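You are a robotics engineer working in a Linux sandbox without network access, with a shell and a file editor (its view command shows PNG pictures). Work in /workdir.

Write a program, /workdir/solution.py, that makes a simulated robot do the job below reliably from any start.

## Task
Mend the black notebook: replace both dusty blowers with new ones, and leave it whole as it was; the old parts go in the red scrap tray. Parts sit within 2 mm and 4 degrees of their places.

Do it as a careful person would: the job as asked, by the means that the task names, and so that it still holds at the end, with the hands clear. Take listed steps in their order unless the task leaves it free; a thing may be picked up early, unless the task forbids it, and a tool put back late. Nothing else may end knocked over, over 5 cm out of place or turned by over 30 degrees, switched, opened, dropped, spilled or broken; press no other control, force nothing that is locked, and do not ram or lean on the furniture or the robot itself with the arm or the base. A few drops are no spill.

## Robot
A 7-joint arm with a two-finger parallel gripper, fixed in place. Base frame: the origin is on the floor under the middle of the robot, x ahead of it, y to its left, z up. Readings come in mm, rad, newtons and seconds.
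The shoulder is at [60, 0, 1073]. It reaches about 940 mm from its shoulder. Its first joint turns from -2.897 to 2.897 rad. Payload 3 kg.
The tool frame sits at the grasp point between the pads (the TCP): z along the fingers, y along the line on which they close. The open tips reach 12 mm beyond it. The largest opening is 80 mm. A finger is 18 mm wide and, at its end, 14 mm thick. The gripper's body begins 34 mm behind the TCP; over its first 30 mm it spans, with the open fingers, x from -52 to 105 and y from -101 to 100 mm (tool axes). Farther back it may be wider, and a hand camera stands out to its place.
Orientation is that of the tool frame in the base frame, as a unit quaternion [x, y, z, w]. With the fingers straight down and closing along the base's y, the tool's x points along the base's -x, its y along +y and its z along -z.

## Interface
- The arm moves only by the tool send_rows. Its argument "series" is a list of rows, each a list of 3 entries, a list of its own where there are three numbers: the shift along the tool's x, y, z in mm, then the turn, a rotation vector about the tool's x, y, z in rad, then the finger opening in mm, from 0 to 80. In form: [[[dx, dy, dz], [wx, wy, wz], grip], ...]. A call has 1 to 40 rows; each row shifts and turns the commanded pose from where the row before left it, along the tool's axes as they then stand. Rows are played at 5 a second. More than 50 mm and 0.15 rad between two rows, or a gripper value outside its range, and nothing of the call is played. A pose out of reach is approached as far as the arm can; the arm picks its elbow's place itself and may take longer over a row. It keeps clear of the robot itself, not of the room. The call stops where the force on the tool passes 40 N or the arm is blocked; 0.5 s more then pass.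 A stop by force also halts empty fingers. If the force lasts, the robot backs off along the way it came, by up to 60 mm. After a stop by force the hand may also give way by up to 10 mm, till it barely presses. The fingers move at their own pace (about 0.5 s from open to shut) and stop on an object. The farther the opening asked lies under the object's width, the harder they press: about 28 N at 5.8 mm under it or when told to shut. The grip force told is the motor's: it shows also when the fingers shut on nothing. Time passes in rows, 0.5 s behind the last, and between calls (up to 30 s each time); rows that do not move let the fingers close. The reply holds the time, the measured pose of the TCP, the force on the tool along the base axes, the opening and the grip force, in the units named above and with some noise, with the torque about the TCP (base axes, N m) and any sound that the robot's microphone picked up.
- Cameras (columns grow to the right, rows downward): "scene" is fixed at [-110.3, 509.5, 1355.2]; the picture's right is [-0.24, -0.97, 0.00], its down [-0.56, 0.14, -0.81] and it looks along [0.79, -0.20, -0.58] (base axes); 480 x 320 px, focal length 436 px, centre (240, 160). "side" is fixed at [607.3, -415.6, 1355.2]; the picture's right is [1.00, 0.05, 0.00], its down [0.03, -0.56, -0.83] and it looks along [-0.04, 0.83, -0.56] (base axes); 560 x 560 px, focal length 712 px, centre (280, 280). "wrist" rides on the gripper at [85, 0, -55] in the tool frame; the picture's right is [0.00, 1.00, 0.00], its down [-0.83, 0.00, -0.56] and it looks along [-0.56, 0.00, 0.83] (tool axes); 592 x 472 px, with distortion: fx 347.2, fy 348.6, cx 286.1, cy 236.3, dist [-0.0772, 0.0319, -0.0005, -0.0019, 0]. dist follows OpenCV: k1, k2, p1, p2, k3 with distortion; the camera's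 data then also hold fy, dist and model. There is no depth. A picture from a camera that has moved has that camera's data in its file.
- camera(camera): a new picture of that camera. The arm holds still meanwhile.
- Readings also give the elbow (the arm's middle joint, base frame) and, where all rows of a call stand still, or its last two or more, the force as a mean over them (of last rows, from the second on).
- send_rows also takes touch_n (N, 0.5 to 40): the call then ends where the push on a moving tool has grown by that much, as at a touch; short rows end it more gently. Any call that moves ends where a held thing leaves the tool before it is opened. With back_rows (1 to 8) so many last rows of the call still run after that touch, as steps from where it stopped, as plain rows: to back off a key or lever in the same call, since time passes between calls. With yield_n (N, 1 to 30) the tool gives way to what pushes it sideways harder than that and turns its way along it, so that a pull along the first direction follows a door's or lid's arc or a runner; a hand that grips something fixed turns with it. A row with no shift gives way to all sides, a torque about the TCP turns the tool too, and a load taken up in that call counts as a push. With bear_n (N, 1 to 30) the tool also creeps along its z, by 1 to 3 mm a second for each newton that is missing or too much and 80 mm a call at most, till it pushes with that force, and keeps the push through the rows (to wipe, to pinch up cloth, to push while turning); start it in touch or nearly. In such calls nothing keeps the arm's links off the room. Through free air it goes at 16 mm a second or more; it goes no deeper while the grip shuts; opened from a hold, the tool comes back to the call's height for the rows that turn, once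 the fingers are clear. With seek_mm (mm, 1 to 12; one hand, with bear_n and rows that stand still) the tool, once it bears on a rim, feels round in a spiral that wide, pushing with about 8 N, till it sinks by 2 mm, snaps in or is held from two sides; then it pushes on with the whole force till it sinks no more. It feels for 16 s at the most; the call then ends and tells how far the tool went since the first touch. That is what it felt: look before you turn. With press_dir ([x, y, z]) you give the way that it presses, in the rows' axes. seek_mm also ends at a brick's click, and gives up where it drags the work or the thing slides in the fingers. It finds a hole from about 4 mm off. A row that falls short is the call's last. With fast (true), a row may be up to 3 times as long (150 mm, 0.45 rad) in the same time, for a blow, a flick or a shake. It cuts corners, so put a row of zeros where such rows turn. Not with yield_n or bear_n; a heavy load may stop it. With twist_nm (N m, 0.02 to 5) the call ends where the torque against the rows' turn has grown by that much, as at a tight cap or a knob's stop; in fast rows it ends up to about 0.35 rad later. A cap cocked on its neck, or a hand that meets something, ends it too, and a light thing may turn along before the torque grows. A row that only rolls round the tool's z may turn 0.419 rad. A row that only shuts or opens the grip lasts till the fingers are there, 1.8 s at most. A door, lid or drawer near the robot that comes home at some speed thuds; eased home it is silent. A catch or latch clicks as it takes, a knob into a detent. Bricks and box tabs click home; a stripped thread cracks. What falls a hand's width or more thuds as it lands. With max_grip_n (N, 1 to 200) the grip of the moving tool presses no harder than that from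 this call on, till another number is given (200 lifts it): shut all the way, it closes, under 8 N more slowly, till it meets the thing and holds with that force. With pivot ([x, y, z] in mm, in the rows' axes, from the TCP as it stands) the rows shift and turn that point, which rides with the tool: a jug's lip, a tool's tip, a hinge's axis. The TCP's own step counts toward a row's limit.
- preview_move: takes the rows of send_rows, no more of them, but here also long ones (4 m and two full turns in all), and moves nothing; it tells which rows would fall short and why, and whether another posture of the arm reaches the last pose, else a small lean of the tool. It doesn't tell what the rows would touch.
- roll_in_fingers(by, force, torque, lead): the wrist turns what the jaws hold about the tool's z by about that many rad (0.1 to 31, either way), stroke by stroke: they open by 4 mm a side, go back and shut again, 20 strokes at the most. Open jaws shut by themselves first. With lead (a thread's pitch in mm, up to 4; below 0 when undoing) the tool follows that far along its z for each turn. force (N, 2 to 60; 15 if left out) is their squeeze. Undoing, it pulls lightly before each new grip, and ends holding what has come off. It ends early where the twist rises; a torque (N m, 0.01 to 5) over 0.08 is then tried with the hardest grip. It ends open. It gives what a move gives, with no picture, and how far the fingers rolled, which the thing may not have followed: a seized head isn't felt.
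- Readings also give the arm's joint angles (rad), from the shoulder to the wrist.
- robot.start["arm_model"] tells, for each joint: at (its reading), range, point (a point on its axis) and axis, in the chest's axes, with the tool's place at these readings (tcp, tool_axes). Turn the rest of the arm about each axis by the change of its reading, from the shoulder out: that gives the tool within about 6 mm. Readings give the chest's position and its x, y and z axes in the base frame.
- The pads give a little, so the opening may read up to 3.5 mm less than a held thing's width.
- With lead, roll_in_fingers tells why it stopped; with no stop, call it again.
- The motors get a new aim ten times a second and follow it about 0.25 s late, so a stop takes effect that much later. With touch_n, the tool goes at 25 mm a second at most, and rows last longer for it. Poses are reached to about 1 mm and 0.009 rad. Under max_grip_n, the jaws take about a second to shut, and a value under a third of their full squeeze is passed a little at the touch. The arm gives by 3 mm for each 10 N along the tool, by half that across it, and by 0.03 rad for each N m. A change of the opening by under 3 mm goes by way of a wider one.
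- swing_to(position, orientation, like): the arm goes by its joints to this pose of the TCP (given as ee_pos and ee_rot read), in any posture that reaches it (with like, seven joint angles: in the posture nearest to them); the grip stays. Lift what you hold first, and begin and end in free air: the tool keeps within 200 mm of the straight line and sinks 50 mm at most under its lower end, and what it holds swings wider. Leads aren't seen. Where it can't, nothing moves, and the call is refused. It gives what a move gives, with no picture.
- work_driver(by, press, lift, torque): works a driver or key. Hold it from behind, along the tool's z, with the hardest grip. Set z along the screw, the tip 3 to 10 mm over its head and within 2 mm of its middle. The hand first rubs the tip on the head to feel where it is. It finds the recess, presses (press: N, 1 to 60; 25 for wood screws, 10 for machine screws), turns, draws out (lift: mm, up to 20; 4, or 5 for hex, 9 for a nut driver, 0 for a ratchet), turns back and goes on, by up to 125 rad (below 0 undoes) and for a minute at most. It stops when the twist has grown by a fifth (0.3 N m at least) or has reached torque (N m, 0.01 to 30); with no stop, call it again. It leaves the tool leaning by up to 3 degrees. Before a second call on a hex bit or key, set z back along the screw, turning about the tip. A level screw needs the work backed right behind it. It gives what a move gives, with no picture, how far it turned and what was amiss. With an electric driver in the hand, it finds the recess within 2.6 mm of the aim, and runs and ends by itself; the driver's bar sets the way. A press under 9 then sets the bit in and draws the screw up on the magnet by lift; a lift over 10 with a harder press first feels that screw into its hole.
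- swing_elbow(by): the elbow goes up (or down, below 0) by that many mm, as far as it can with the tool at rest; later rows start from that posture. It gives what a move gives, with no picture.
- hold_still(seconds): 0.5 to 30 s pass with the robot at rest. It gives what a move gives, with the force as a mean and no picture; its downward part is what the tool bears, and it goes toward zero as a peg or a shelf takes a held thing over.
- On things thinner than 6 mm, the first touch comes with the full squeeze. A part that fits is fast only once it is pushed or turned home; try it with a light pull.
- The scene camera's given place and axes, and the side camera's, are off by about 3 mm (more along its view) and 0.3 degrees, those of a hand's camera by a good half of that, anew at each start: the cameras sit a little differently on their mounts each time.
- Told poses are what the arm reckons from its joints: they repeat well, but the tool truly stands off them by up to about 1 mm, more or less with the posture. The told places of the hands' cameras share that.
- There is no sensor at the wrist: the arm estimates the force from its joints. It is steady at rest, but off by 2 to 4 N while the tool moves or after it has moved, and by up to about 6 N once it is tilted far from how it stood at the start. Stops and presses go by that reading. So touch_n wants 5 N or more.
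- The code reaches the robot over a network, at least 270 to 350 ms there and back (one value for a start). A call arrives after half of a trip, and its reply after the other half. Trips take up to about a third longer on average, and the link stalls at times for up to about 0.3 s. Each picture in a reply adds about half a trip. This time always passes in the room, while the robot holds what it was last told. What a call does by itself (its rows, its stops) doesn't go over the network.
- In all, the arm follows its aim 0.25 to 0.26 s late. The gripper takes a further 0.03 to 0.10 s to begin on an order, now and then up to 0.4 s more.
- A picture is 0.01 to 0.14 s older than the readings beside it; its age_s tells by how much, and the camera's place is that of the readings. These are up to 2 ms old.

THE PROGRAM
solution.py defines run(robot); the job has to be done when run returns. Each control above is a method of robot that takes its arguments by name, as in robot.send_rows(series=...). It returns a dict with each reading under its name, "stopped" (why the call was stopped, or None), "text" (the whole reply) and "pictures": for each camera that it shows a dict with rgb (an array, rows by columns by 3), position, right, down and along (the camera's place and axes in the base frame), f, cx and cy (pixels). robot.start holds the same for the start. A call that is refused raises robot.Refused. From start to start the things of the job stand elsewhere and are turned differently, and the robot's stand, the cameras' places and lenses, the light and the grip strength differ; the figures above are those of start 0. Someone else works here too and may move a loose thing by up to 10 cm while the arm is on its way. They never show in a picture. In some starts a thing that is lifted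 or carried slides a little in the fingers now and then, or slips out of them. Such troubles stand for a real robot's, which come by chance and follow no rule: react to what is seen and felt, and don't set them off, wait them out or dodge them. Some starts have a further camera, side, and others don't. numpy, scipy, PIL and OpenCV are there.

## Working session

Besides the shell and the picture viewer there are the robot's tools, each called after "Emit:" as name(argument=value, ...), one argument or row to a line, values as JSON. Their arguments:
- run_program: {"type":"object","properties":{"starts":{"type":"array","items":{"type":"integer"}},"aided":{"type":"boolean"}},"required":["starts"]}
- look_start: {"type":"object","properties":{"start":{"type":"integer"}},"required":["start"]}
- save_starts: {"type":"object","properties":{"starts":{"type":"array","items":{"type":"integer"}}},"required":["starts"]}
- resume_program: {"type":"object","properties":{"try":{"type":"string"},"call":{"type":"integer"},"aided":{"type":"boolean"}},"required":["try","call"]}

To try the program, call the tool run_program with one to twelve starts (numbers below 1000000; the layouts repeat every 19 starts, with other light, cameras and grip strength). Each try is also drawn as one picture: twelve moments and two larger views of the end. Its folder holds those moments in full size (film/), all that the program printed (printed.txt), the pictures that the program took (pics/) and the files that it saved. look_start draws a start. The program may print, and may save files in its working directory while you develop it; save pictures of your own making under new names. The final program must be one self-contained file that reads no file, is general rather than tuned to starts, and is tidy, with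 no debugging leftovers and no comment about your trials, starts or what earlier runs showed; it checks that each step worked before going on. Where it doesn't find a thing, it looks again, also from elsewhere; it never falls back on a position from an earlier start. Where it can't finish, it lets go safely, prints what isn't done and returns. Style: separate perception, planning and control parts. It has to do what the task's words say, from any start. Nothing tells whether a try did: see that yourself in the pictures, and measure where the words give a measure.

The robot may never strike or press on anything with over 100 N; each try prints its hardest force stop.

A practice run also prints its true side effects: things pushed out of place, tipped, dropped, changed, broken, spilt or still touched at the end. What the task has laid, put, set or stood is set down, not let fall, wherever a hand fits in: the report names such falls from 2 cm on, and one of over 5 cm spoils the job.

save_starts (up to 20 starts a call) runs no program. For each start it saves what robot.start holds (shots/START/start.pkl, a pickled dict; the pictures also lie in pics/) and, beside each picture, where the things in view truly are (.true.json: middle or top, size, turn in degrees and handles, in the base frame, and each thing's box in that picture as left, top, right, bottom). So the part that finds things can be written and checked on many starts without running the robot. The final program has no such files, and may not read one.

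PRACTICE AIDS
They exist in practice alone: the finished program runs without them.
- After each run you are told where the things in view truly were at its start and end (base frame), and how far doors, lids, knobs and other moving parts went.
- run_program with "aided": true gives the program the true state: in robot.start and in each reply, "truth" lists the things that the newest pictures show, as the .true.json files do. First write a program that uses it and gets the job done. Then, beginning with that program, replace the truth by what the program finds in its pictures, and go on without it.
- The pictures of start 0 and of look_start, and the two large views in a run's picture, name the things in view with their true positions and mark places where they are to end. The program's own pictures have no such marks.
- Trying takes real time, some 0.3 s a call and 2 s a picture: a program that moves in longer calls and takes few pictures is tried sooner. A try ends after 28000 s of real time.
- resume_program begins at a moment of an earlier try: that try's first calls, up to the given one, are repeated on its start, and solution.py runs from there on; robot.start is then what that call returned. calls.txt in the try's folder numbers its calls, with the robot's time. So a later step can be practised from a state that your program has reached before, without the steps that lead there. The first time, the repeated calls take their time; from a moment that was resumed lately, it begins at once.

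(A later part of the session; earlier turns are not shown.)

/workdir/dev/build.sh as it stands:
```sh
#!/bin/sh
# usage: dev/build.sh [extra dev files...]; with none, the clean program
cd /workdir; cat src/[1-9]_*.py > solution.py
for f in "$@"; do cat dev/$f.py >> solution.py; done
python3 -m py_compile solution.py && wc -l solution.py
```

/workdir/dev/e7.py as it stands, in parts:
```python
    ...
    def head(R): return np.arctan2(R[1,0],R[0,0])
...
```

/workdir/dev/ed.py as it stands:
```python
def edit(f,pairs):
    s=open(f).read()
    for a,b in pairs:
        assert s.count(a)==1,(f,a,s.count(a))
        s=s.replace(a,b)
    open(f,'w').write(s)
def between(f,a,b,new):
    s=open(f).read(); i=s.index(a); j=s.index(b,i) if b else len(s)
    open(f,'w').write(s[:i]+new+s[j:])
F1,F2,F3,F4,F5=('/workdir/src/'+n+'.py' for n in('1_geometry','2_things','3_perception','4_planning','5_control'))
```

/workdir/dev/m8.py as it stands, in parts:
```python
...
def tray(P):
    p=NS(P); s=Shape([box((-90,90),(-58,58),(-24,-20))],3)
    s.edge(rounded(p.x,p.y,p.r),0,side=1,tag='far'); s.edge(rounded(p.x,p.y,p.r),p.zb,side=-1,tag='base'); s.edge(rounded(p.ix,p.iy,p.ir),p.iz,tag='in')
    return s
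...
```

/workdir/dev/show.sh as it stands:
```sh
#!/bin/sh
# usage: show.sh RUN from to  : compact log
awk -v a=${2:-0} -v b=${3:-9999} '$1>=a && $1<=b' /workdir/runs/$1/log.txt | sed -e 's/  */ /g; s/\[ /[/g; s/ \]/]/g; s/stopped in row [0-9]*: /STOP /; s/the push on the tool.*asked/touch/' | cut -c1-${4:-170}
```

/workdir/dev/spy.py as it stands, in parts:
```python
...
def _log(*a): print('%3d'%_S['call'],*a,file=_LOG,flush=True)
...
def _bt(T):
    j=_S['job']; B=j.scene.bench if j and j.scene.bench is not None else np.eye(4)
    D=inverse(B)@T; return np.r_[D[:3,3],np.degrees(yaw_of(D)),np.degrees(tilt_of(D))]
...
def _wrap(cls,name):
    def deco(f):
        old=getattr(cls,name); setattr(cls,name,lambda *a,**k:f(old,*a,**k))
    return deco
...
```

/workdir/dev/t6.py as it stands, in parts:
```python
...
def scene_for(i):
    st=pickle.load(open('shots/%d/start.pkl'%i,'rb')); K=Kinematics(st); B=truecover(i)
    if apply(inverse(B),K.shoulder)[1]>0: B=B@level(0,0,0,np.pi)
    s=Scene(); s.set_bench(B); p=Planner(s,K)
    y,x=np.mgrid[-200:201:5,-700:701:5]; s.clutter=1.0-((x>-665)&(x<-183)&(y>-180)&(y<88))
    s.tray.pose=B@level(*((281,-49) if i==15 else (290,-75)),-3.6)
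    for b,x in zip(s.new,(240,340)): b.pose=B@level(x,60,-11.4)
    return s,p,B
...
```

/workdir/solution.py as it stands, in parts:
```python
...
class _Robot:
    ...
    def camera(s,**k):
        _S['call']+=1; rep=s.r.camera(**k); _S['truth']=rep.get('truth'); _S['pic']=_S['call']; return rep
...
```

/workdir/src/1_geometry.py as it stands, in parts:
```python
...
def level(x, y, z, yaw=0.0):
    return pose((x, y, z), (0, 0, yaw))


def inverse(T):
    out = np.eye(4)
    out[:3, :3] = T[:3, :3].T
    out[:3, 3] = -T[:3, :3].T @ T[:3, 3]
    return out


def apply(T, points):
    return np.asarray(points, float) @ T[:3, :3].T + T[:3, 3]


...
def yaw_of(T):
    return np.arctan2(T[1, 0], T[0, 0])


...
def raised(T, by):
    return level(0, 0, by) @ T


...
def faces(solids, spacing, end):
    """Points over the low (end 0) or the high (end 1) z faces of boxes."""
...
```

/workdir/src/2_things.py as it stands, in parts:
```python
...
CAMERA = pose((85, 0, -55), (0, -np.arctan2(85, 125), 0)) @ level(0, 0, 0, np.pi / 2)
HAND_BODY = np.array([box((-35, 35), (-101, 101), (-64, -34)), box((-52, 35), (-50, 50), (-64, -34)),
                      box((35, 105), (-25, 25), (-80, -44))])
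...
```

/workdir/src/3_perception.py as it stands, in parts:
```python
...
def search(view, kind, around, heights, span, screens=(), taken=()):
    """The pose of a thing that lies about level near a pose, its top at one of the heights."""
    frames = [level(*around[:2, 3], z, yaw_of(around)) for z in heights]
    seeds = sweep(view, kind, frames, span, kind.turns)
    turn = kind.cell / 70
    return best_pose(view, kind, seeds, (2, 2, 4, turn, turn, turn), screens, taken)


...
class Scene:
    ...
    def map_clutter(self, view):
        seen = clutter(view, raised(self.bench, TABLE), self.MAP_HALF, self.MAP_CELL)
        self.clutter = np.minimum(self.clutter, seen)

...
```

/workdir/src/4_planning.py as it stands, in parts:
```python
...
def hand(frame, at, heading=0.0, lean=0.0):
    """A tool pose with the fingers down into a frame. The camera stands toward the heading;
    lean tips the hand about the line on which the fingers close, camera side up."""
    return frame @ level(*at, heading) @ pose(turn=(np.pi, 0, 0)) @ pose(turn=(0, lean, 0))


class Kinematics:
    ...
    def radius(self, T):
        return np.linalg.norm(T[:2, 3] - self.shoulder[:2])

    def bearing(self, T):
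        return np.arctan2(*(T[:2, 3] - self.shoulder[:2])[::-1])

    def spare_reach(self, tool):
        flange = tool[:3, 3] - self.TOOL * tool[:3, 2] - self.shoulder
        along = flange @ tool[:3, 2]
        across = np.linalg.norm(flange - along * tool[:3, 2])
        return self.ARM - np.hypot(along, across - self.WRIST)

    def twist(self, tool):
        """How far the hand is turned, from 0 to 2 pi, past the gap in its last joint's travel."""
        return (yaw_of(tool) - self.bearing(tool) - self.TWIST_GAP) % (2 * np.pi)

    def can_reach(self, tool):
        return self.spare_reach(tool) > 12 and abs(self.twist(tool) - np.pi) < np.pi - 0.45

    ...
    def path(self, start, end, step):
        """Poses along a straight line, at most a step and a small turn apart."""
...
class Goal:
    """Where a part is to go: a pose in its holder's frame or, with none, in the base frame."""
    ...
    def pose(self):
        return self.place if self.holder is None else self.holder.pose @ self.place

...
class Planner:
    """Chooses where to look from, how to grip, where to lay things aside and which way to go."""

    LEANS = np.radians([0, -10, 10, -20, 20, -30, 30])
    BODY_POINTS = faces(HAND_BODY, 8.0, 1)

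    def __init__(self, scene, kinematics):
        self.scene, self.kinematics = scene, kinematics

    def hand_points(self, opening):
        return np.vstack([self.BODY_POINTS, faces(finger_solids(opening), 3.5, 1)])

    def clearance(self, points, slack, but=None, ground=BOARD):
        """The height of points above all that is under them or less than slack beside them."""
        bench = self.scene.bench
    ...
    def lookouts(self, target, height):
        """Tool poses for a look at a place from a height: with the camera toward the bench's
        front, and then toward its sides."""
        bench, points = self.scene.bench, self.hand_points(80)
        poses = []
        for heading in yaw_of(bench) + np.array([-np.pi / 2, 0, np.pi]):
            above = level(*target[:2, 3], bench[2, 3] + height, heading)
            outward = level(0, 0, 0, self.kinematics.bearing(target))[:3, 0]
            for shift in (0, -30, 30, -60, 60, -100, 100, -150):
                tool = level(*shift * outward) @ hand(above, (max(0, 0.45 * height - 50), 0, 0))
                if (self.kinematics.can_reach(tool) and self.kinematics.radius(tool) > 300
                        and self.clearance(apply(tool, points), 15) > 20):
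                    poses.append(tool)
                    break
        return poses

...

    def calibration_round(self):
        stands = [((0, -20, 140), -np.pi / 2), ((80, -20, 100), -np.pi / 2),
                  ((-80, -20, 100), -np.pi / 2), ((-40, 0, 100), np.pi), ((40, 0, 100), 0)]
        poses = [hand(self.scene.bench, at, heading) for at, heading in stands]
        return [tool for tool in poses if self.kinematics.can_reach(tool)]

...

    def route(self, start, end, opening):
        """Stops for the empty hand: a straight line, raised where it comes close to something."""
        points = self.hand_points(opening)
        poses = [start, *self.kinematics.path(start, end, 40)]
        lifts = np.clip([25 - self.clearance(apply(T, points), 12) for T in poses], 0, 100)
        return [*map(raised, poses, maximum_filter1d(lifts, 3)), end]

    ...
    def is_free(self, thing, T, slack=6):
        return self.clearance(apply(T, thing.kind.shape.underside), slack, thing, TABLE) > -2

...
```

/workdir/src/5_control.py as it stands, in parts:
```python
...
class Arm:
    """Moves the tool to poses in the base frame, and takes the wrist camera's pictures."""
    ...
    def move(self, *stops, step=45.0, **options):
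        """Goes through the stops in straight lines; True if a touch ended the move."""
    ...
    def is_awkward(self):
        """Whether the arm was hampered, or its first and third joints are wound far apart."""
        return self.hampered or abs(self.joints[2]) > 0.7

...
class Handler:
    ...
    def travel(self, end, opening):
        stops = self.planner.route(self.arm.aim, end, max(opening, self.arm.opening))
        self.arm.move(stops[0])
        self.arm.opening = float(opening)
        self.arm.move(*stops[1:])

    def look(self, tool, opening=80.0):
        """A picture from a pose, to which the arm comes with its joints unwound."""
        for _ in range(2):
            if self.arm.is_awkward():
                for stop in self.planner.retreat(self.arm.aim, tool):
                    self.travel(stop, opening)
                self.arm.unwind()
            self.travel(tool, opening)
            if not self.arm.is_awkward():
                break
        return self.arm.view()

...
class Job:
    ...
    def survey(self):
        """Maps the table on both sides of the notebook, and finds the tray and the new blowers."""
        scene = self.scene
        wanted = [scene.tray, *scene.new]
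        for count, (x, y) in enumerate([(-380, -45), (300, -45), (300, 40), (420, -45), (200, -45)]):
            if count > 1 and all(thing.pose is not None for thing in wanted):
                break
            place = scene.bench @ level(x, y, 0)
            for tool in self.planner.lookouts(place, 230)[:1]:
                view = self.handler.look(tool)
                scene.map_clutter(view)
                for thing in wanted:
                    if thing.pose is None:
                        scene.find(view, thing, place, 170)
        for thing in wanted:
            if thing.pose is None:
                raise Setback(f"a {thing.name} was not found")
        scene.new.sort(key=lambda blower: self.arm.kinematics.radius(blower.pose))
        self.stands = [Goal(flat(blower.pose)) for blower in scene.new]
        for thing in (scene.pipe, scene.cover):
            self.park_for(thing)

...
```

View /tmp/a.png

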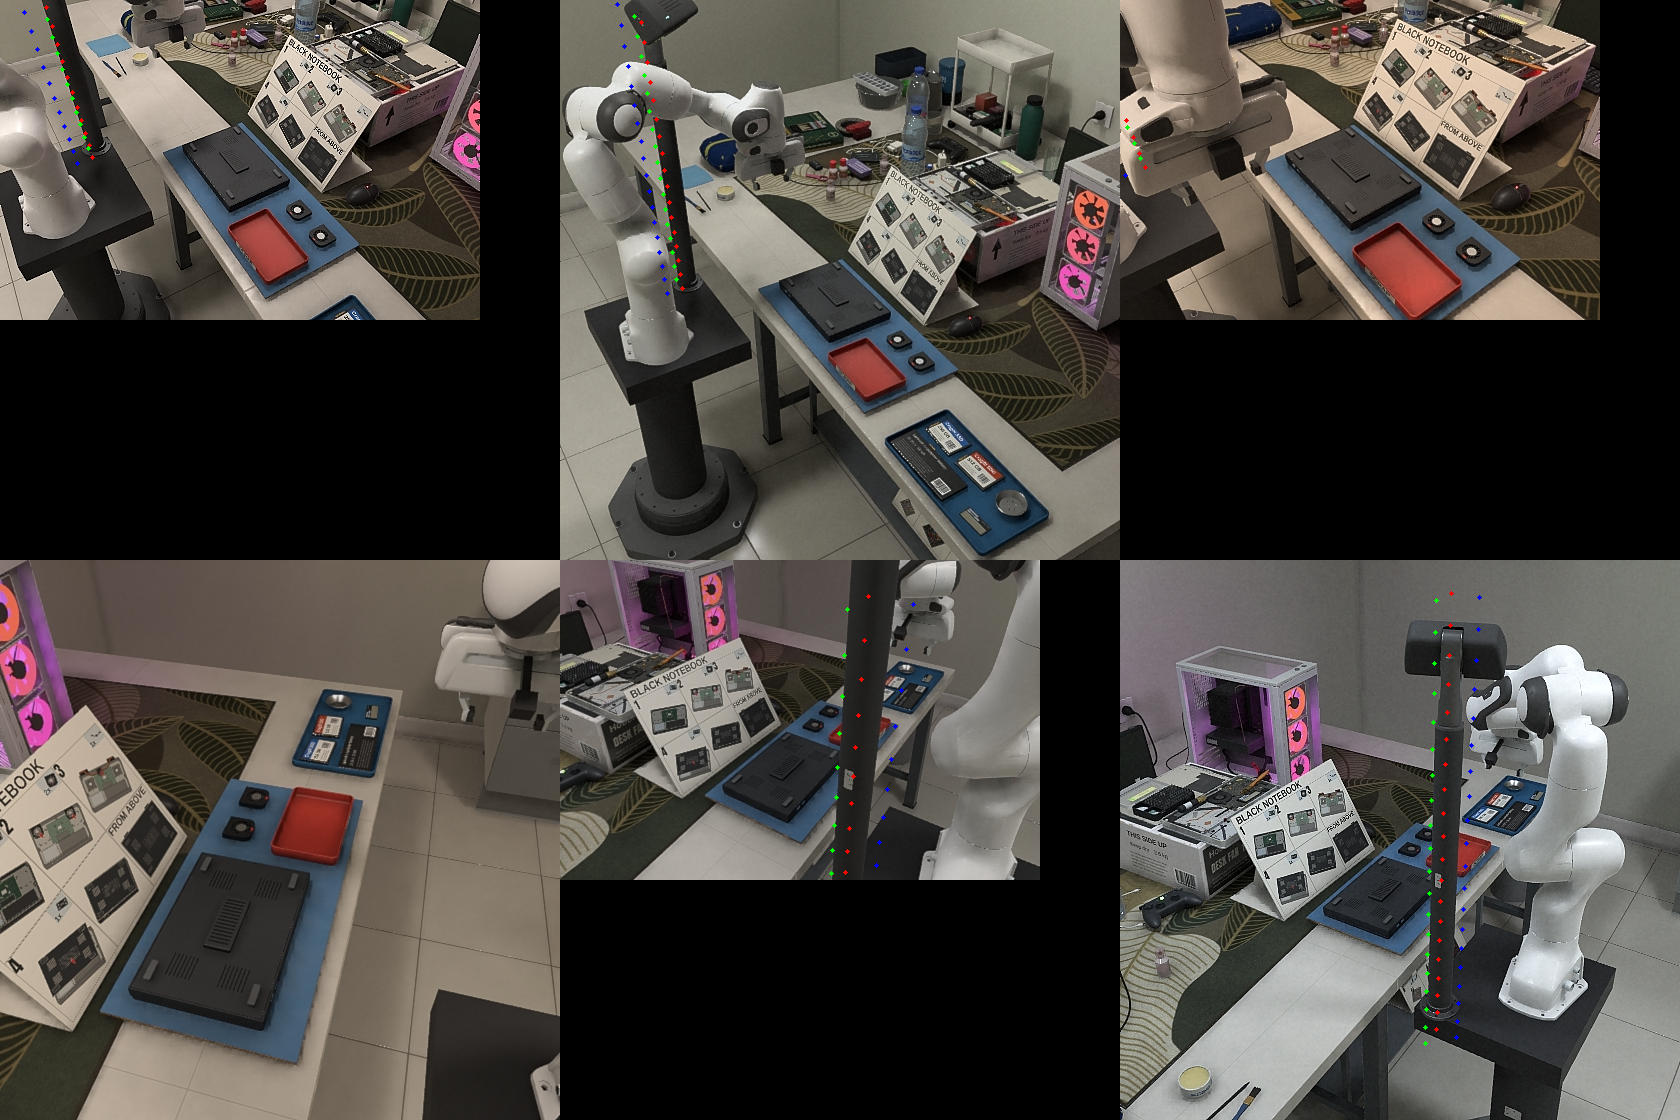

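```bash
cd /workdir; dev/show.sh 021_start32 19 62 150 | grep -v "SEE\|FOUND" | sed 's/STOP.*/STOP/' ; ls runs/015* -d; ls runs/021_start32/film
```

```text
 20 mv 3 [-0.3 -1.1 28.6 0.3 0.3] w 51.1 F [1. 0.7 -1.2] q [1.1 0.4 0.3] 
 20 MOUNT dz 2.72 [-2.4 -0.7 2.6 -1.1 2.6 -0.8] bias [-0.1 -0.8 -0.1]
 20 STEP survey t=42
 21 mv 1 [-0.5 -1.3 36.7 0.3 0.3] w 51.1 F [1.9 1.4 -1.1] q [1.1 0.4 0.3] 
 22 mv 13 [-379.5 -99.2 230.3 -90.2 0.2] w 80.0 F [1. 0.3 1.1] q [0.6 0.3 1.7] 
 23 mv 3 [-314.9 -180.7 230.4 -89.9 0.4] w 80.0 F [-0.4 0.1 0.7] q [0.5 1.3 1.9] 
 25 mv 3 [-379.6 -98.6 230.7 -89.8 0.3] w 80.0 F [1. 0.1 -0.3] q [0.8 1.2 1.8] 
 27 mv 3 [-315.9 -181.8 230.6 -89.9 0.3] w 80.0 F [0.2 0.6 0.4] q [0.5 1.3 1.9] 
 29 mv 16 [300.6 -100. 230.5 -89.8 0.3] w 80.0 F [-0.4 0.5 -0.6] q [-0.5 1.4 1.8] 
 30 mv 4 [202.6 -204.4 230.1 -89.8 0.4] w 80.0 F [2.9 1.1 0.5] q [-0.9 1.4 1.9] 
 31 SWING [202.6 -204. 230.5 -90.2 0.] q [1.4 -0.4 -0.6 2.6 -0.3 0.9 -0.5] None
 32 mv 4 [299.5 -98.7 229.4 -89.7 0.3] w 80.0 F [0.4 0.1 0.1] q [1.5 0.1 -0.6] 
 33 STEP lay_aside t=79
 33 PLAN cover lack 0.0 cost 0.27 from [0. 0. 13.3 0. 0.] to [-440. -40. -25.7 0. 0.] 0.0s
 34 mv 13 [-0.1 -0.4 117.4 0. 0.] w 51.1 F [1.7 0.6 -1.] q [1.7 0.2 -0.3] 
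 36 mv 9 {'touch_n': 12} [0.3 -1.5 37.7 -0.1 0.2] w 51.1 F [2.5 0.1 0.5] q [1.7 0.4 -0.2] 
 38 mv 11 {'touch_n': 7} [-0. -1.1 13.2 -0.1 0.5] w 51.1 F [0.4 0.8 0.2] q [1.7 0.5 -0.2] 
 39 mv 3 {'max_grip_n': 200} [-0.1 -1. 13.4 -0.1 0.4] w 43.7 F [0.3 -0.2 3.6] q [1.7 0.5 -0.2] 
 40 mv 4 [-0.2 -1. 20.4 -0.1 0.5] w 43.7 F [0.4 1.2 -1.6] q [1.7 0.4 -0.2] heard: pop 
 42 mv 16 [-220.1 -21.5 29.5 0.3 0.3] w 43.7 F [0.4 -0.8 -2.2] q [2.1 0.4 -0.2] 
 43 mv 2 [-249.5 -24.2 28.5 0.3 0.4] w 49.7 F [1. 0.4 0.4] q [2.1 0.4 -0.2] 
 43 DROP cover [-249.3 -23.6 15.3 0.5 0.2]
 44 mv 1 [-249.8 -23.9 40.9 0.3 0.3] w 49.7 F [2.5 0.8 -0.1] q [2.1 0.4 -0.2] 
 45 mv 3 {'max_grip_n': 200} [-250.1 -24. 40.7 0.3 0.3] w 0.0 F [1.5 0.3 -0.2] q [2.1 0.4 -0.2] 
 45 SETBACK dropped cover
 46 mv 3 {'max_grip_n': 200} [-250.1 -24. 40.7 0.3 0.3] w 0.0 F [1.4 0.3 -0.2] q [2.1 0.4 -0.2] 
 47 mv 4 [-249.9 -24.3 81. 0.3 0.3] w 0.0 F [0.3 -0.2 -2.1] q [2.2 0.3 -0.2] 
 48 mv 13 [-250.9 -38. 139.3 -89.8 0.2] w 80.0 F [0.9 1.4 -0.8] q [2.4 0.1 -0.4] 
 49 PLAN cover lack 0.0 cost 0.33 from [-226.6 -20.6 0.8 0.4 10.9] to [-440. -40. -25.7 0. 0.] 0.0s
 50 mv 14 [-227.4 -22.1 105.8 0.9 11.3] w 51.1 F [-0.5 0.1 -0.3] q [2.3 0.2 -0.4] 
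 52 mv 9 {'touch_n': 12} [-226.2 -22.1 23.9 0.6 11.] w 51.1 F [-0.5 0. -1.2] q [2.3 0.5 -0.3] 
 54 mv 11 {'touch_n': 7} [-227. -21.3 0.5 0.6 10.6] w 51.1 F [1.5 2.1 -0.4] q [2.2 0.5 -0.3] 
 55 mv 3 {'max_grip_n': 200} [-227.3 -21.3 0.6 0.6 10.6] w 43.7 F [1.8 1.3 -0.8] q [2.2 0.5 -0.3] 
 56 mv 4 [-226.8 -21.8 9. 0.6 10.6] w 43.7 F [1.5 1.4 -2.9] q [2.2 0.5 -0.3] 
 58 mv 17 [-440. -40.5 2.9 0.3 0.2] w 43.7 F [1. 1.3 -1.9] q [2.3 0.6 -0.] 
 60 mv 1 [-439.9 -40.6 3.1 0.2 0.2] w 43.7 F [0.8 1.5 -2.1] q [2.3 0.6 -0.] 
 61 mv 28 {'touch_n': 6} [-440. -39.9 -25.9 0.2 0.3] w 43.7 F [-1. 1. -0.9] q [2.3 0.7 -0.] STOP
 62 mv 3 {'max_grip_n': 10} [-440.1 -39.9 -26. 0.1 0.3] w 43.9 F [-0.1 1.2 1.] q [2.3 0.7 -0.] 
runs/015_start10
runs/015_start11
runs/015_start12
runs/015_start13
runs/015_start14
runs/015_start15
runs/015_start16
runs/015_start17
runs/015_start3
runs/015_start6
runs/015_start7
runs/015_start9
00_0s.png
01_34s.png
02_71s.png
03_105s.png
04_139s.png
05_177s.png
06_212s.png
07_281s.png
08_350s.png
09_432s.png
10_536s.png
11_662s.png
```

```bash
cd /workdir; cat src/1_geometry.py src/2_things.py src/3_perception.py src/4_planning.py src/5_control.py > solution.py; cat >> solution.py <<'EOF'

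def run(robot):
    B=level(130,495,762); a=Arm(robot)
    old=a.read
    def rd(r): old(r); a.rep=r
    a.read=rd
    a.move(raised(a.aim,max(0,1050-a.aim[2,3])))
    for at,h in [((0,0,150),0),((-244,-40,60),0),((-440,-40,60),0),((-440,-40,-10),0),((-520,-100,0),0),((-440,-40,60),0),((-244,-40,60),0)]:
        try: a.move(hand(B,at,np.radians(h)),step=25)
        except Setback as e: print('SB',e,a.rep['stopped'])
        r=a.rep; print(at,np.round(r['joint angles'],2).tolist(),np.round(r['elbow']),r['contact_force'])
        robot.camera(camera='side')
        if at==(-440,-40,-10):
            for by in (-30,-30,60):
                try:
                    r=robot.swing_elbow(by=by); print(' elbow',by,np.round(r['joint angles'],2).tolist(),np.round(r['elbow']),r['contact_force'],r['stopped'])
                except robot.Refused as e: print(' refused',e)
EOF
```

```text
(no output)
```

Emit:
run_program(
  starts=[10],
)

```text
start 10: the program ran to its end; ended at 27 s after 18 calls; force stops 0; side effects: none; picture: runs/025_start10/film.png
truly, at the start (base frame, mm): new blower middle [370.0, 555.0, 744.0], turned 0.0 degrees; new blower middle [470.0, 555.0, 744.0], turned 0.0 degrees; bottom cover middle [130.0, 495.0, 765.0], turned 0.0 degrees; scrap top [420.0, 420.0, 738.0], turned 0.0 degrees; red scrap tray middle [420.0, 420.0, 746.0], turned 0.0 degrees; blue work board middle [245.0, 485.0, 729.0], turned 0.0 degrees; solid state drive middle [700.0, 470.0, 727.0], turned -2.0 degrees; laptop battery middle [740.0, 380.0, 728.0], turned 1.0 degrees
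truly, at the end (base frame, mm): new blower middle [370.0, 555.0, 744.0], turned 0.0 degrees; new blower middle [470.0, 555.0, 744.0], turned 0.0 degrees; bottom cover middle [130.0, 495.0, 765.0], turned 0.0 degrees; scrap top [420.0, 420.0, 738.0], turned 0.0 degrees; black notebook middle [130.0, 498.0, 748.0], turned 0.0 degrees; blue work board middle [245.0, 485.0, 729.0], turned 0.0 degrees; notebook leaflet middle [133.0, 764.0, 857.0], turned -2.0 degrees; dropper cap middle [-388.0, 793.0, 789.0], turned 90.0 degrees; oil bottle middle [-388.0, 793.0, 755.0], turned 90.0 degrees
(0, 0, 150) [1.07, 0.12, 0.36, 2.39, -0.07, 0.64, -1.66] [  89.  113. 1378.] [1.4, -0.8, -0.1]
(-244, -40, 60) [1.5, 0.34, 0.39, 2.43, -0.32, 0.42, -0.98] [  41.  178. 1346.] [0.2, 0.5, 0.8]
(-440, -40, 60) [1.84, 0.55, 0.4, 2.07, -0.38, 0.6, -0.63] [ -33.  212. 1303.] [1.6, -1.5, -0.5]
(-440, -40, -10) [1.9, 0.71, 0.33, 2.02, -0.46, 0.49, -0.58] [ -50.  242. 1262.] [0.4, -0.1, 0.0]
 elbow -30 [1.59, 0.83, 0.64, 1.98, -0.86, 0.62, -0.34] [   6.  277. 1238.] [1.3, 0.6, -0.2] None
 elbow -30 [1.4, 0.97, 0.85, 1.95, -1.1, 0.78, -0.22] [  48.  298. 1206.] [-0.1, -0.2, -0.1] None
 elbow 60 [1.82, 0.73, 0.41, 2.01, -0.56, 0.51, -0.51] [ -37.  251. 1258.] [1.4, -0.6, 0.8] None
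(-520, -100, 0) [1.98, 0.73, 0.42, 1.97, -0.55, 0.55, -0.36] [ -78.  231. 1258.] [0.6, -0.6, -1.4]
(-440, -40, 60) [1.75, 0.57, 0.5, 2.06, -0.46, 0.61, -0.58] [ -20.  222. 1299.] [0.5, -0.5, -2.3]
(-244, -40, 60) [1.39, 0.35, 0.5, 2.42, -0.4, 0.43, -0.92] [  54.  182. 1344.] [1.6, -1.7, 0.1]
```

```bash
cd /workdir; ls runs/025_start10/pics; python3 -c "
import cv2,glob,numpy as np
f=sorted(glob.glob('runs/025_start10/pics/*side.png')); im=[cv2.imread(x)[0:460,100:560] for x in f[-6:-2]]
cv2.imwrite('/tmp/a.png',np.hstack(im))"
```

```text
000_scene.json
000_scene.png
000_side.json
000_side.png
000_wrist.json
000_wrist.png
004_side.json
004_side.png
006_side.json
006_side.png
009_side.json
009_side.png
011_side.json
011_side.png
017_side.json
017_side.png
020_side.json
020_side.png
022_side.json
022_side.png
```

View /tmp/a.png

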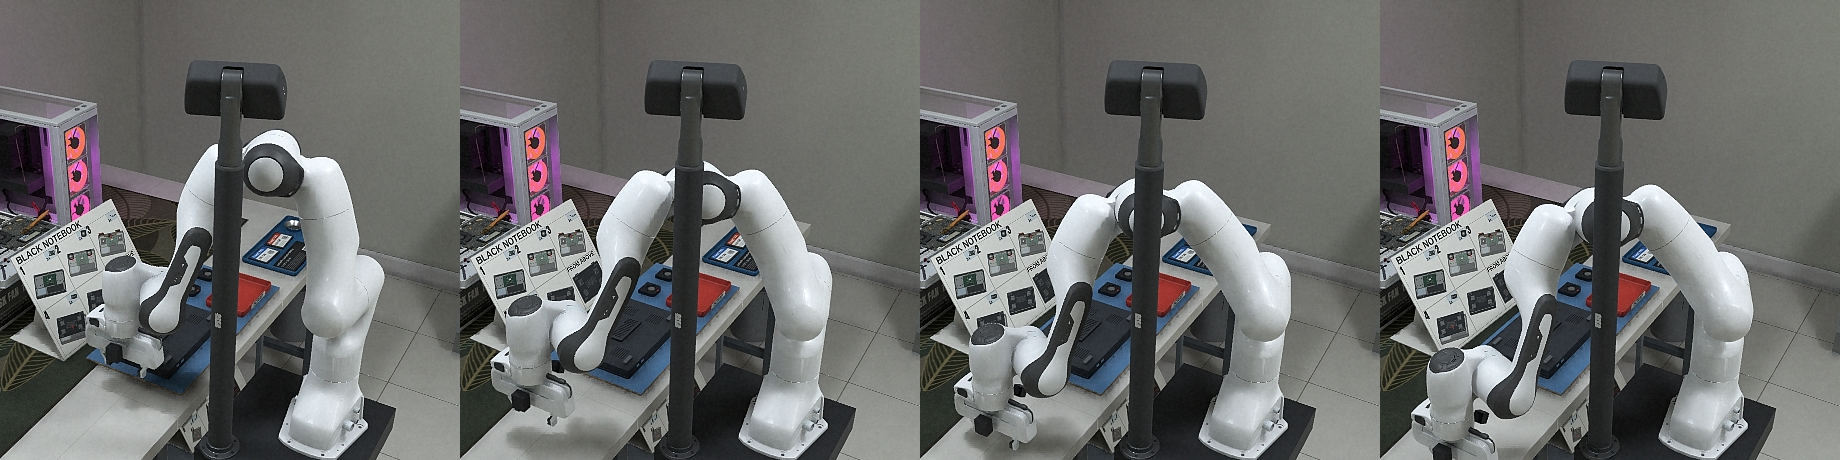

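```bash
cd /workdir; cat > dev/elbow.py <<'EOF'
from lab2 import *
def elbow(q):
    R=Rotation.from_euler('ZYZ',q[:3]).as_matrix(); return np.array([60,0,1073])+R@[82.5,0,316]
for d in sorted(sum((glob.glob('runs/%s*'%a) for a in sys.argv[1:]),[])):
    out=[];best=(1e9,);sw=0;q3=[]
    for l in open(d+'/log.txt'):
        m=re.search(r'\[([^\]]*)\] w .* q \[([^\]]*)\]',l)
        sw+='SWING' in l
        if not m: continue
        q=np.array(m.group(2).split(),float); e=elbow(q); dm=np.hypot(e[0]+165,e[1]-168); q3.append(q[2])
        if dm<best[0]: best=(round(dm),l.split()[0],e.round().tolist(),q.tolist(),' '.join(m.group(1).split()[:4]))
        if 'blocked' in l: out.append((l.split()[0],e.round().tolist()))
    print(d[5:],best,'swings',sw,'q3',min(q3),max(q3),out[:3])
EOF
python3 dev/elbow.py 019 021 023
```

```text
019_start20 (143, '45', [-27.0, 205.0, 1312.0], [1.9, 0.5, 0.2], '-441.1 -40.4 79.8 0.1') swings 1 q3 -0.3 0.8 []
019_start21 (165, '22', [-41.0, 59.0, 1378.0], [-0.0, -0.5, 0.8], '-345.7 -137.4 228.8 -89.8') swings 2 q3 -0.8 0.9 []
019_start22 (205, '60', [34.0, 220.0, 1313.0], [1.8, 0.5, -0.3], '-244.4 -39.9 2.2 -89.8') swings 2 q3 -0.9 0.9 []
019_start27 (238, '2', [-76.0, -52.0, 1365.0], [0.2, -0.7, -0.3], '387.2 -43.2 1050.3 172.4') swings 2 q3 -0.9 0.4 []
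019_start28 (179, '2', [6.0, 113.0, 1375.0], [-0.8, -0.6, 0.5], '421.9 -84. 1050.2 167.') swings 3 q3 -0.8 0.8 []
019_start33 (200, '217', [7.0, 65.0, 1389.0], [-0.2, -0.4, 0.7], '-23.3 -68.4 230.2 -0.') swings 2 q3 -0.8 0.8 []
019_start40 (157, '22', [-32.0, 84.0, 1375.0], [-0.2, -0.5, 0.9], '-345.9 -135.2 229.9 -90.2') swings 2 q3 -0.7 1.1 []
019_start8 (118, '1', [-49.0, 144.0, 1345.0], [-0.7, -0.8, 0.5], '385.5 -51.6 1049.6 171.1') swings 4 q3 -0.9 0.8 []
021_start20 (105, '43', [-61.0, 154.0, 1334.0], [2.4, 0.4, -0.4], '-397.7 -49.4 139.9 -90.') swings 0 q3 -0.6 0.8 []
021_start22 (206, '486', [39.0, 196.0, 1333.0], [1.8, 0.4, -0.3], '-318.6 -17.3 79. -0.2') swings 3 q3 -0.9 0.8 []
021_start23 (73, '77', [-105.0, 209.0, 1263.0], [2.3, 0.7, -0.2], '-439.6 -39.9 -5.8 -0.') swings 3 q3 -0.8 2.1 []
021_start27 (212, '231', [8.0, 45.0, 1392.0], [-0.1, -0.4, 0.5], '-190.8 -21. 229.9 -66.3') swings 5 q3 -1.0 2.2 []
021_start29 (70, '41', [-98.0, 189.0, 1287.0], [2.3, 0.6, -0.1], '-352.8 -31.7 1.5 0.') swings 1 q3 -0.6 1.9 [('47', [-57.0, 161.0, 1332.0]), ('48', [-41.0, 139.0, 1351.0]), ('49', [-41.0, 139.0, 1351.0])]
021_start30 (157, '48', [-14.0, 209.0, 1313.0], [1.8, 0.5, 0.3], '-439.8 -40.1 78.4 -0.3') swings 1 q3 -0.9 0.7 []
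021_start31 (104, '308', [-90.0, 241.0, 1234.0], [2.1, 0.8, 0.1], '-439.7 -39. -1.9 -0.1') swings 0 q3 -0.5 0.3 []
021_start32 (56, '61', [-118.0, 199.0, 1262.0], [2.3, 0.7, -0.0], '-440. -39.9 -25.9 0.2') swings 1 q3 -0.6 1.9 []
023_start11 (143, '68', [-34.0, 224.0, 1291.0], [2.1, 0.6, -0.4], '-174.7 -18.4 -1.1 24.3') swings 0 q3 -0.4 0.5 []
023_start16 (165, '39', [-7.0, 213.0, 1312.0], [1.8, 0.5, 0.2], '-412.4 -49.8 141.2 -90.1') swings 0 q3 0.0 0.6 []
023_start20 (132, '42', [-33.0, 176.0, 1332.0], [2.1, 0.4, -0.1], '-398.6 -49.1 140.3 -90.') swings 1 q3 -0.4 0.8 []
023_start22 (183, '372', [12.0, 217.0, 1313.0], [1.9, 0.5, -0.3], '-423.3 -35.4 78.3 -0.1') swings 4 q3 -1.0 0.8 []
023_start23 (128, '66', [-58.0, 239.0, 1262.0], [2.0, 0.7, 0.1], '-439.6 -39.6 -0.5 -0.2') swings 5 q3 -1.0 2.1 []
023_start29 (228, '7', [62.0, 143.0, 1366.0], [1.5, 0.2, 0.1], '-79.8 -20.3 100.3 -90.') swings 10 q3 -0.8 2.0 []
023_start30 (127, '85', [-50.0, 220.0, 1288.0], [2.1, 0.6, -0.2], '-259. -40.5 -26.9 0.3') swings 2 q3 -0.9 0.7 []
023_start35 (151, '38', [-20.0, 209.0, 1311.0], [1.9, 0.5, 0.1], '-398.3 -47.7 139.6 -90.1') swings 0 q3 -0.1 0.5 []
```

```bash
cd /workdir/dev; cat > e24.py <<'EOF'
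from ed import *
edit(F4,[
("""    def spare_reach(self, tool):
""","""    def is_by_mast(self, T):
        \"\"\"Whether the arm has to reach past the mast on its stand, under the mast's head.\"\"\"
        return self.bearing(T) > 1.9

    def spare_reach(self, tool):
"""),
("""    BODY_POINTS = faces(HAND_BODY, 8.0, 1)
""","""    BODY_POINTS = faces(HAND_BODY, 8.0, 1)
    LOW = 105.0
"""),
("""        bench, points = self.scene.bench, self.hand_points(80)
        poses = []
        for heading in yaw_of(bench) + np.array([-np.pi / 2, 0, np.pi]):
            above = level(*target[:2, 3], bench[2, 3] + height, heading)
            outward = level(0, 0, 0, self.kinematics.bearing(target))[:3, 0]
            for shift in (0, -30, 30, -60, 60, -100, 100, -150):
                tool = level(*shift * outward) @ hand(above, (max(0, 0.45 * height - 50), 0, 0))
                if (self.kinematics.can_reach(tool) and self.kinematics.radius(tool) > 300
""","""        kinematics, bench, points = self.kinematics, self.scene.bench, self.hand_points(80)
        height = min(height, self.LOW) if kinematics.is_by_mast(target) else height
        outward = level(0, 0, 0, kinematics.bearing(target))[:3, 0]
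        poses = []
        for heading in yaw_of(bench) + np.array([-np.pi / 2, 0, np.pi]):
            above = level(*target[:2, 3], bench[2, 3] + height, heading)
            for shift in (0, -30, 30, -60, 60, -100, 100, -150):
                tool = level(*shift * outward) @ hand(above, (max(0, 0.45 * height - 50), 0, 0))
                if (kinematics.can_reach(tool) and kinematics.radius(tool) > 300
                        and (height <= self.LOW or not kinematics.is_by_mast(tool))
"""),
("""    def calibration_round(self):
""","""    def table_lookout(self):
        \"\"\"A tool pose for a slanting look along the table, away from the tray.\"\"\"
        return hand(self.scene.bench, (-170, -40, 190), lean=-0.35)

    def calibration_round(self):
"""),
("""    def route(self, start, end, opening):
""","""    def legs(self, start, end):
        \"\"\"The ends of a journey's legs: between a high pose and one by the mast, the hand
        passes low over the notebook.\"\"\"
        kinematics, over = self.kinematics, raised(self.scene.bench, self.LOW)
        for low, high in ((start, end), (end, start)):
            if kinematics.is_by_mast(low) and high[2, 3] > over[2, 3] + 15:
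                heading = yaw_of(low) - kinematics.bearing(low) + kinematics.bearing(over)
                return [hand(level(*over[:3, 3]), (0, 0, 0), heading), end]
        return [end]

    def route(self, start, end, opening):
"""),
])
edit(F5,[
("""        stops = self.planner.route(self.arm.aim, end, max(opening, self.arm.opening))
        self.arm.move(stops[0])
        self.arm.opening = float(opening)
        self.arm.move(*stops[1:])
""","""        for leg in self.planner.legs(self.arm.aim, end):
            stops = self.planner.route(self.arm.aim, leg, max(opening, self.arm.opening))
            self.arm.move(stops[0])
            self.arm.opening = float(opening)
            self.arm.move(*stops[1:])
"""),
("""            if not self.arm.is_awkward():
                break
""","""            if self.arm.kinematics.is_by_mast(tool) or not self.arm.is_awkward():
                break
"""),
("""        wanted = [scene.tray, *scene.new]
        for count, (x, y) in enumerate([(-380, -45), (300, -45), (300, 40), (420, -45), (200, -45)]):
            if count > 1 and all(thing.pose is not None for thing in wanted):
                break
            place = scene.bench @ level(x, y, 0)
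""","""        wanted = [scene.tray, *scene.new]
        scene.map_clutter(self.handler.look(self.planner.table_lookout()))
        for x, y in ((300, -45), (300, 40), (420, -45), (200, -45), (-330, -45)):
            if all(thing.pose is not None for thing in wanted):
                break
            place = scene.bench @ level(x, y, 0)
"""),
])
EOF
python3 e24.py; cd ..; cat > /tmp/q.py <<'EOF'
import sys; sys.path.insert(0,'dev')
from t6 import *
for i in range(19):
    s,p,B=scene_for(i); K=p.kinematics; T=p.table_lookout()
    print(i,'reach %.0f tw %.2f bearing %.2f r %.0f clear %.0f'%(K.spare_reach(T),K.twist(T),K.bearing(T),K.radius(T),p.clearance(apply(T,p.hand_points(80)),15)),f(B,T@CAMERA),[f(B,x) for x in p.lookouts(B@level(-440,-40,-39),210)],[f(B,x) for x in p.lookouts(B@level(-244,-40,-39),210)])
EOF
python3 /tmp/q.py | sed 's/ l0//g; s/\.0 / /g'
```

```text
0 reach 236 tw 3.69 bearing 1.02 r 578 clear 186 (-71 -40 212.5 h-90 l54) ['(-440 -84 210 h-90)', '(-396 -40 210 h0)'] ['(-244 -84 210 h-90)', '(-200 -40 210 h0)']
1 reach 241 tw 3.93 bearing 1.57 r 555 clear 186 (-71 -40 212.5 h-90 l54) ['(-440 -40 105 h-90)', '(-440 -40 105 h0)'] ['(-244 -84 210 h-90)', '(-200 -40 210 h0)', '(-288 -40 210 h180)']
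2 reach 404 tw 3.70 bearing 0.22 r 405 clear 186 (-71 -40 212.5 h-90 l54) ['(-440 -85 210 h-90)', '(-396 -40 210 h0)'] ['(-244 -84 210 h-90)', '(-200 -40 210 h0)']
3 reach 373 tw 3.51 bearing 1.20 r 451 clear 186 (-71 -40 212.5 h-90 l54) ['(-440 -84 210 h-90)', '(-396 -40 210 h0)'] ['(-244 -84 210 h-90)', '(-199 -40 210 h0)']
4 reach 295 tw 3.83 bearing 1.67 r 507 clear 186 (-71 -40 212.5 h-90 l54) ['(-440 -40 105 h-90)', '(-440 -40 105 h0)'] ['(-244 -84 210 h-90)', '(-200 -40 210 h0)', '(-288 -40 210 h180)']
5 reach 295 tw 3.73 bearing 1.77 r 515 clear 186 (-71 -40 212.5 h-90 l54) ['(-440 -40 105 h-90)', '(-440 -40 105 h0)'] ['(-244 -40 105 h-90)', '(-244 -40 105 h0)', '(-244 -40 105 h180)']
6 reach 373 tw 3.51 bearing 1.20 r 451 clear 186 (-71 -40 212.5 h-90 l54) ['(-440 -84 210 h-90)', '(-396 -40 210 h0)'] ['(-244 -84 210 h-90)', '(-199 -40 210 h0)']
7 reach 241 tw 3.93 bearing 1.57 r 555 clear 186 (-71 -40 212.5 h-90 l54) ['(-440 -40 105 h-90)', '(-440 -40 105 h0)'] ['(-244 -84 210 h-90)', '(-200 -40 210 h0)', '(-288 -40 210 h180)']
8 reach 446 tw 3.54 bearing 0.39 r 373 clear 186 (-71 -40 212.5 h-90 l54) ['(-440 -84 210 h-90)', '(-396 -40 210 h0)'] ['(-244 -84 210 h-90)', '(-200 -40 210 h0)']
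9 reach 403 tw 3.70 bearing 0.22 r 405 clear 186 (-71 -40 212.5 h-90 l54) ['(-440 -85 210 h-90)', '(-396 -40 210 h0)'] ['(-244 -84 210 h-90)', '(-200 -40 210 h0)']
10 reach 344 tw 3.71 bearing 1.79 r 466 clear 186 (-71 -40 212.5 h-90 l54) ['(-440 -40 105 h-90)', '(-440 -40 105 h0)'] ['(-244 -40 105 h-90)', '(-244 -40 105 h0)']
11 reach 290 tw 3.93 bearing 1.57 r 505 clear 186 (-71 -40 212.5 h-90 l54) ['(-440 -40 105 h-90)', '(-440 -40 105 h0)'] ['(-244 -84 210 h-90)', '(-200 -40 210 h0)', '(-288 -40 210 h180)']
12 reach 246 tw 3.75 bearing 1.75 r 564 clear 186 (-71 -40 212.5 h-90 l54) ['(-440 -40 105 h-90)', '(-440 -40 105 h0)'] ['(-244 -84 210 h-90)', '(-200 -40 210 h0)']
13 reach 344 tw 3.71 bearing 1.79 r 466 clear 186 (-71 -40 212.5 h-90 l54) ['(-440 -40 105 h-90)', '(-440 -40 105 h0)'] ['(-244 -40 105 h-90)', '(-244 -40 105 h0)']
14 reach 384 tw 3.85 bearing 0.86 r 414 clear 186 (-71 -40 212.5 h-90 l54) ['(-440 -84 210 h-90)', '(-396 -40 210 h0)'] ['(-244 -84 210 h-90)', '(-199 -40 210 h0)', '(-314 57 210 h180)']
15 reach 295 tw 3.83 bearing 1.67 r 508 clear 186 (-71 -40 212.5 h-90 l54) ['(-440 -40 105 h-90)', '(-440 -40 105 h0)'] ['(-244 -84 210 h-90)', '(-200 -40 210 h0)', '(-288 -40 210 h180)']
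16 reach 197 tw 3.84 bearing 1.65 r 607 clear 186 (-71 -40 212.5 h-90 l54) ['(-440 -40 105 h-90)', '(-440 -40 105 h0)'] ['(-244 -84 210 h-90)', '(-200 -40 210 h0)', '(-288 -40 210 h180)']
17 reach 277 tw 3.58 bearing 1.13 r 544 clear 186 (-71 -40 212.5 h-90 l54) ['(-440 -84 210 h-90)', '(-396 -40 210 h0)'] ['(-244 -84 210 h-90)', '(-200 -40 210 h0)']
18 reach 295 tw 3.73 bearing 1.77 r 515 clear 186 (-71 -40 212.5 h-90 l54) ['(-440 -40 105 h-90)', '(-440 -40 105 h0)'] ['(-244 -40 105 h-90)', '(-244 -40 105 h0)', '(-244 -40 105 h180)']
```

```bash
cd /workdir; cat > dev/shove.py <<'EOF'


# ---- development only: a parked part ends up elsewhere than the program believes ----
_H={'rng':None,'done':set()}
@_wrap(Handler,'put')
def _(old,h,goal):
    j=_S['job']; thing=h.load
    if _H['rng'] is None: _H['rng']=np.random.default_rng(int(j.robot.start['pictures']['scene']['rgb'].sum())%99991+_HSEED)
    if goal.holder is not None or thing not in (j.scene.cover,j.scene.pipe) or thing in _H['done']: return old(h,goal)
    r=_H['rng']; B=j.scene.bench
    for _ in range(300):
        a=r.uniform(0,2*np.pi) if thing is j.scene.pipe or not _TOWARD else r.uniform(np.pi,1.6*np.pi); d=r.uniform(60,100)
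        T=level(*B[:3,:3]@(d*np.cos(a),d*np.sin(a),0))@goal.pose@level(0,0,0,r.uniform(-.3,.3))
        P=apply(inverse(B)@T,thing.kind.shape.underside)
        if h.planner.is_free(thing,T,12) and P[:,0].max()<-182 and P[:,0].min()>-670 and P[:,1].min()>-215 and P[:,1].max()<130 and (thing is j.scene.pipe or P[:,0].max()<-290): break
    else: return old(h,goal)
    old(h,Goal(T)); _H['done'].add(thing); _log('SHOVED',thing.name,_bt(thing.pose)); thing.pose=goal.pose
_HSEED=0; _TOWARD=True
EOF
dev/build.sh spy shove
```

```text
1697 solution.py
```

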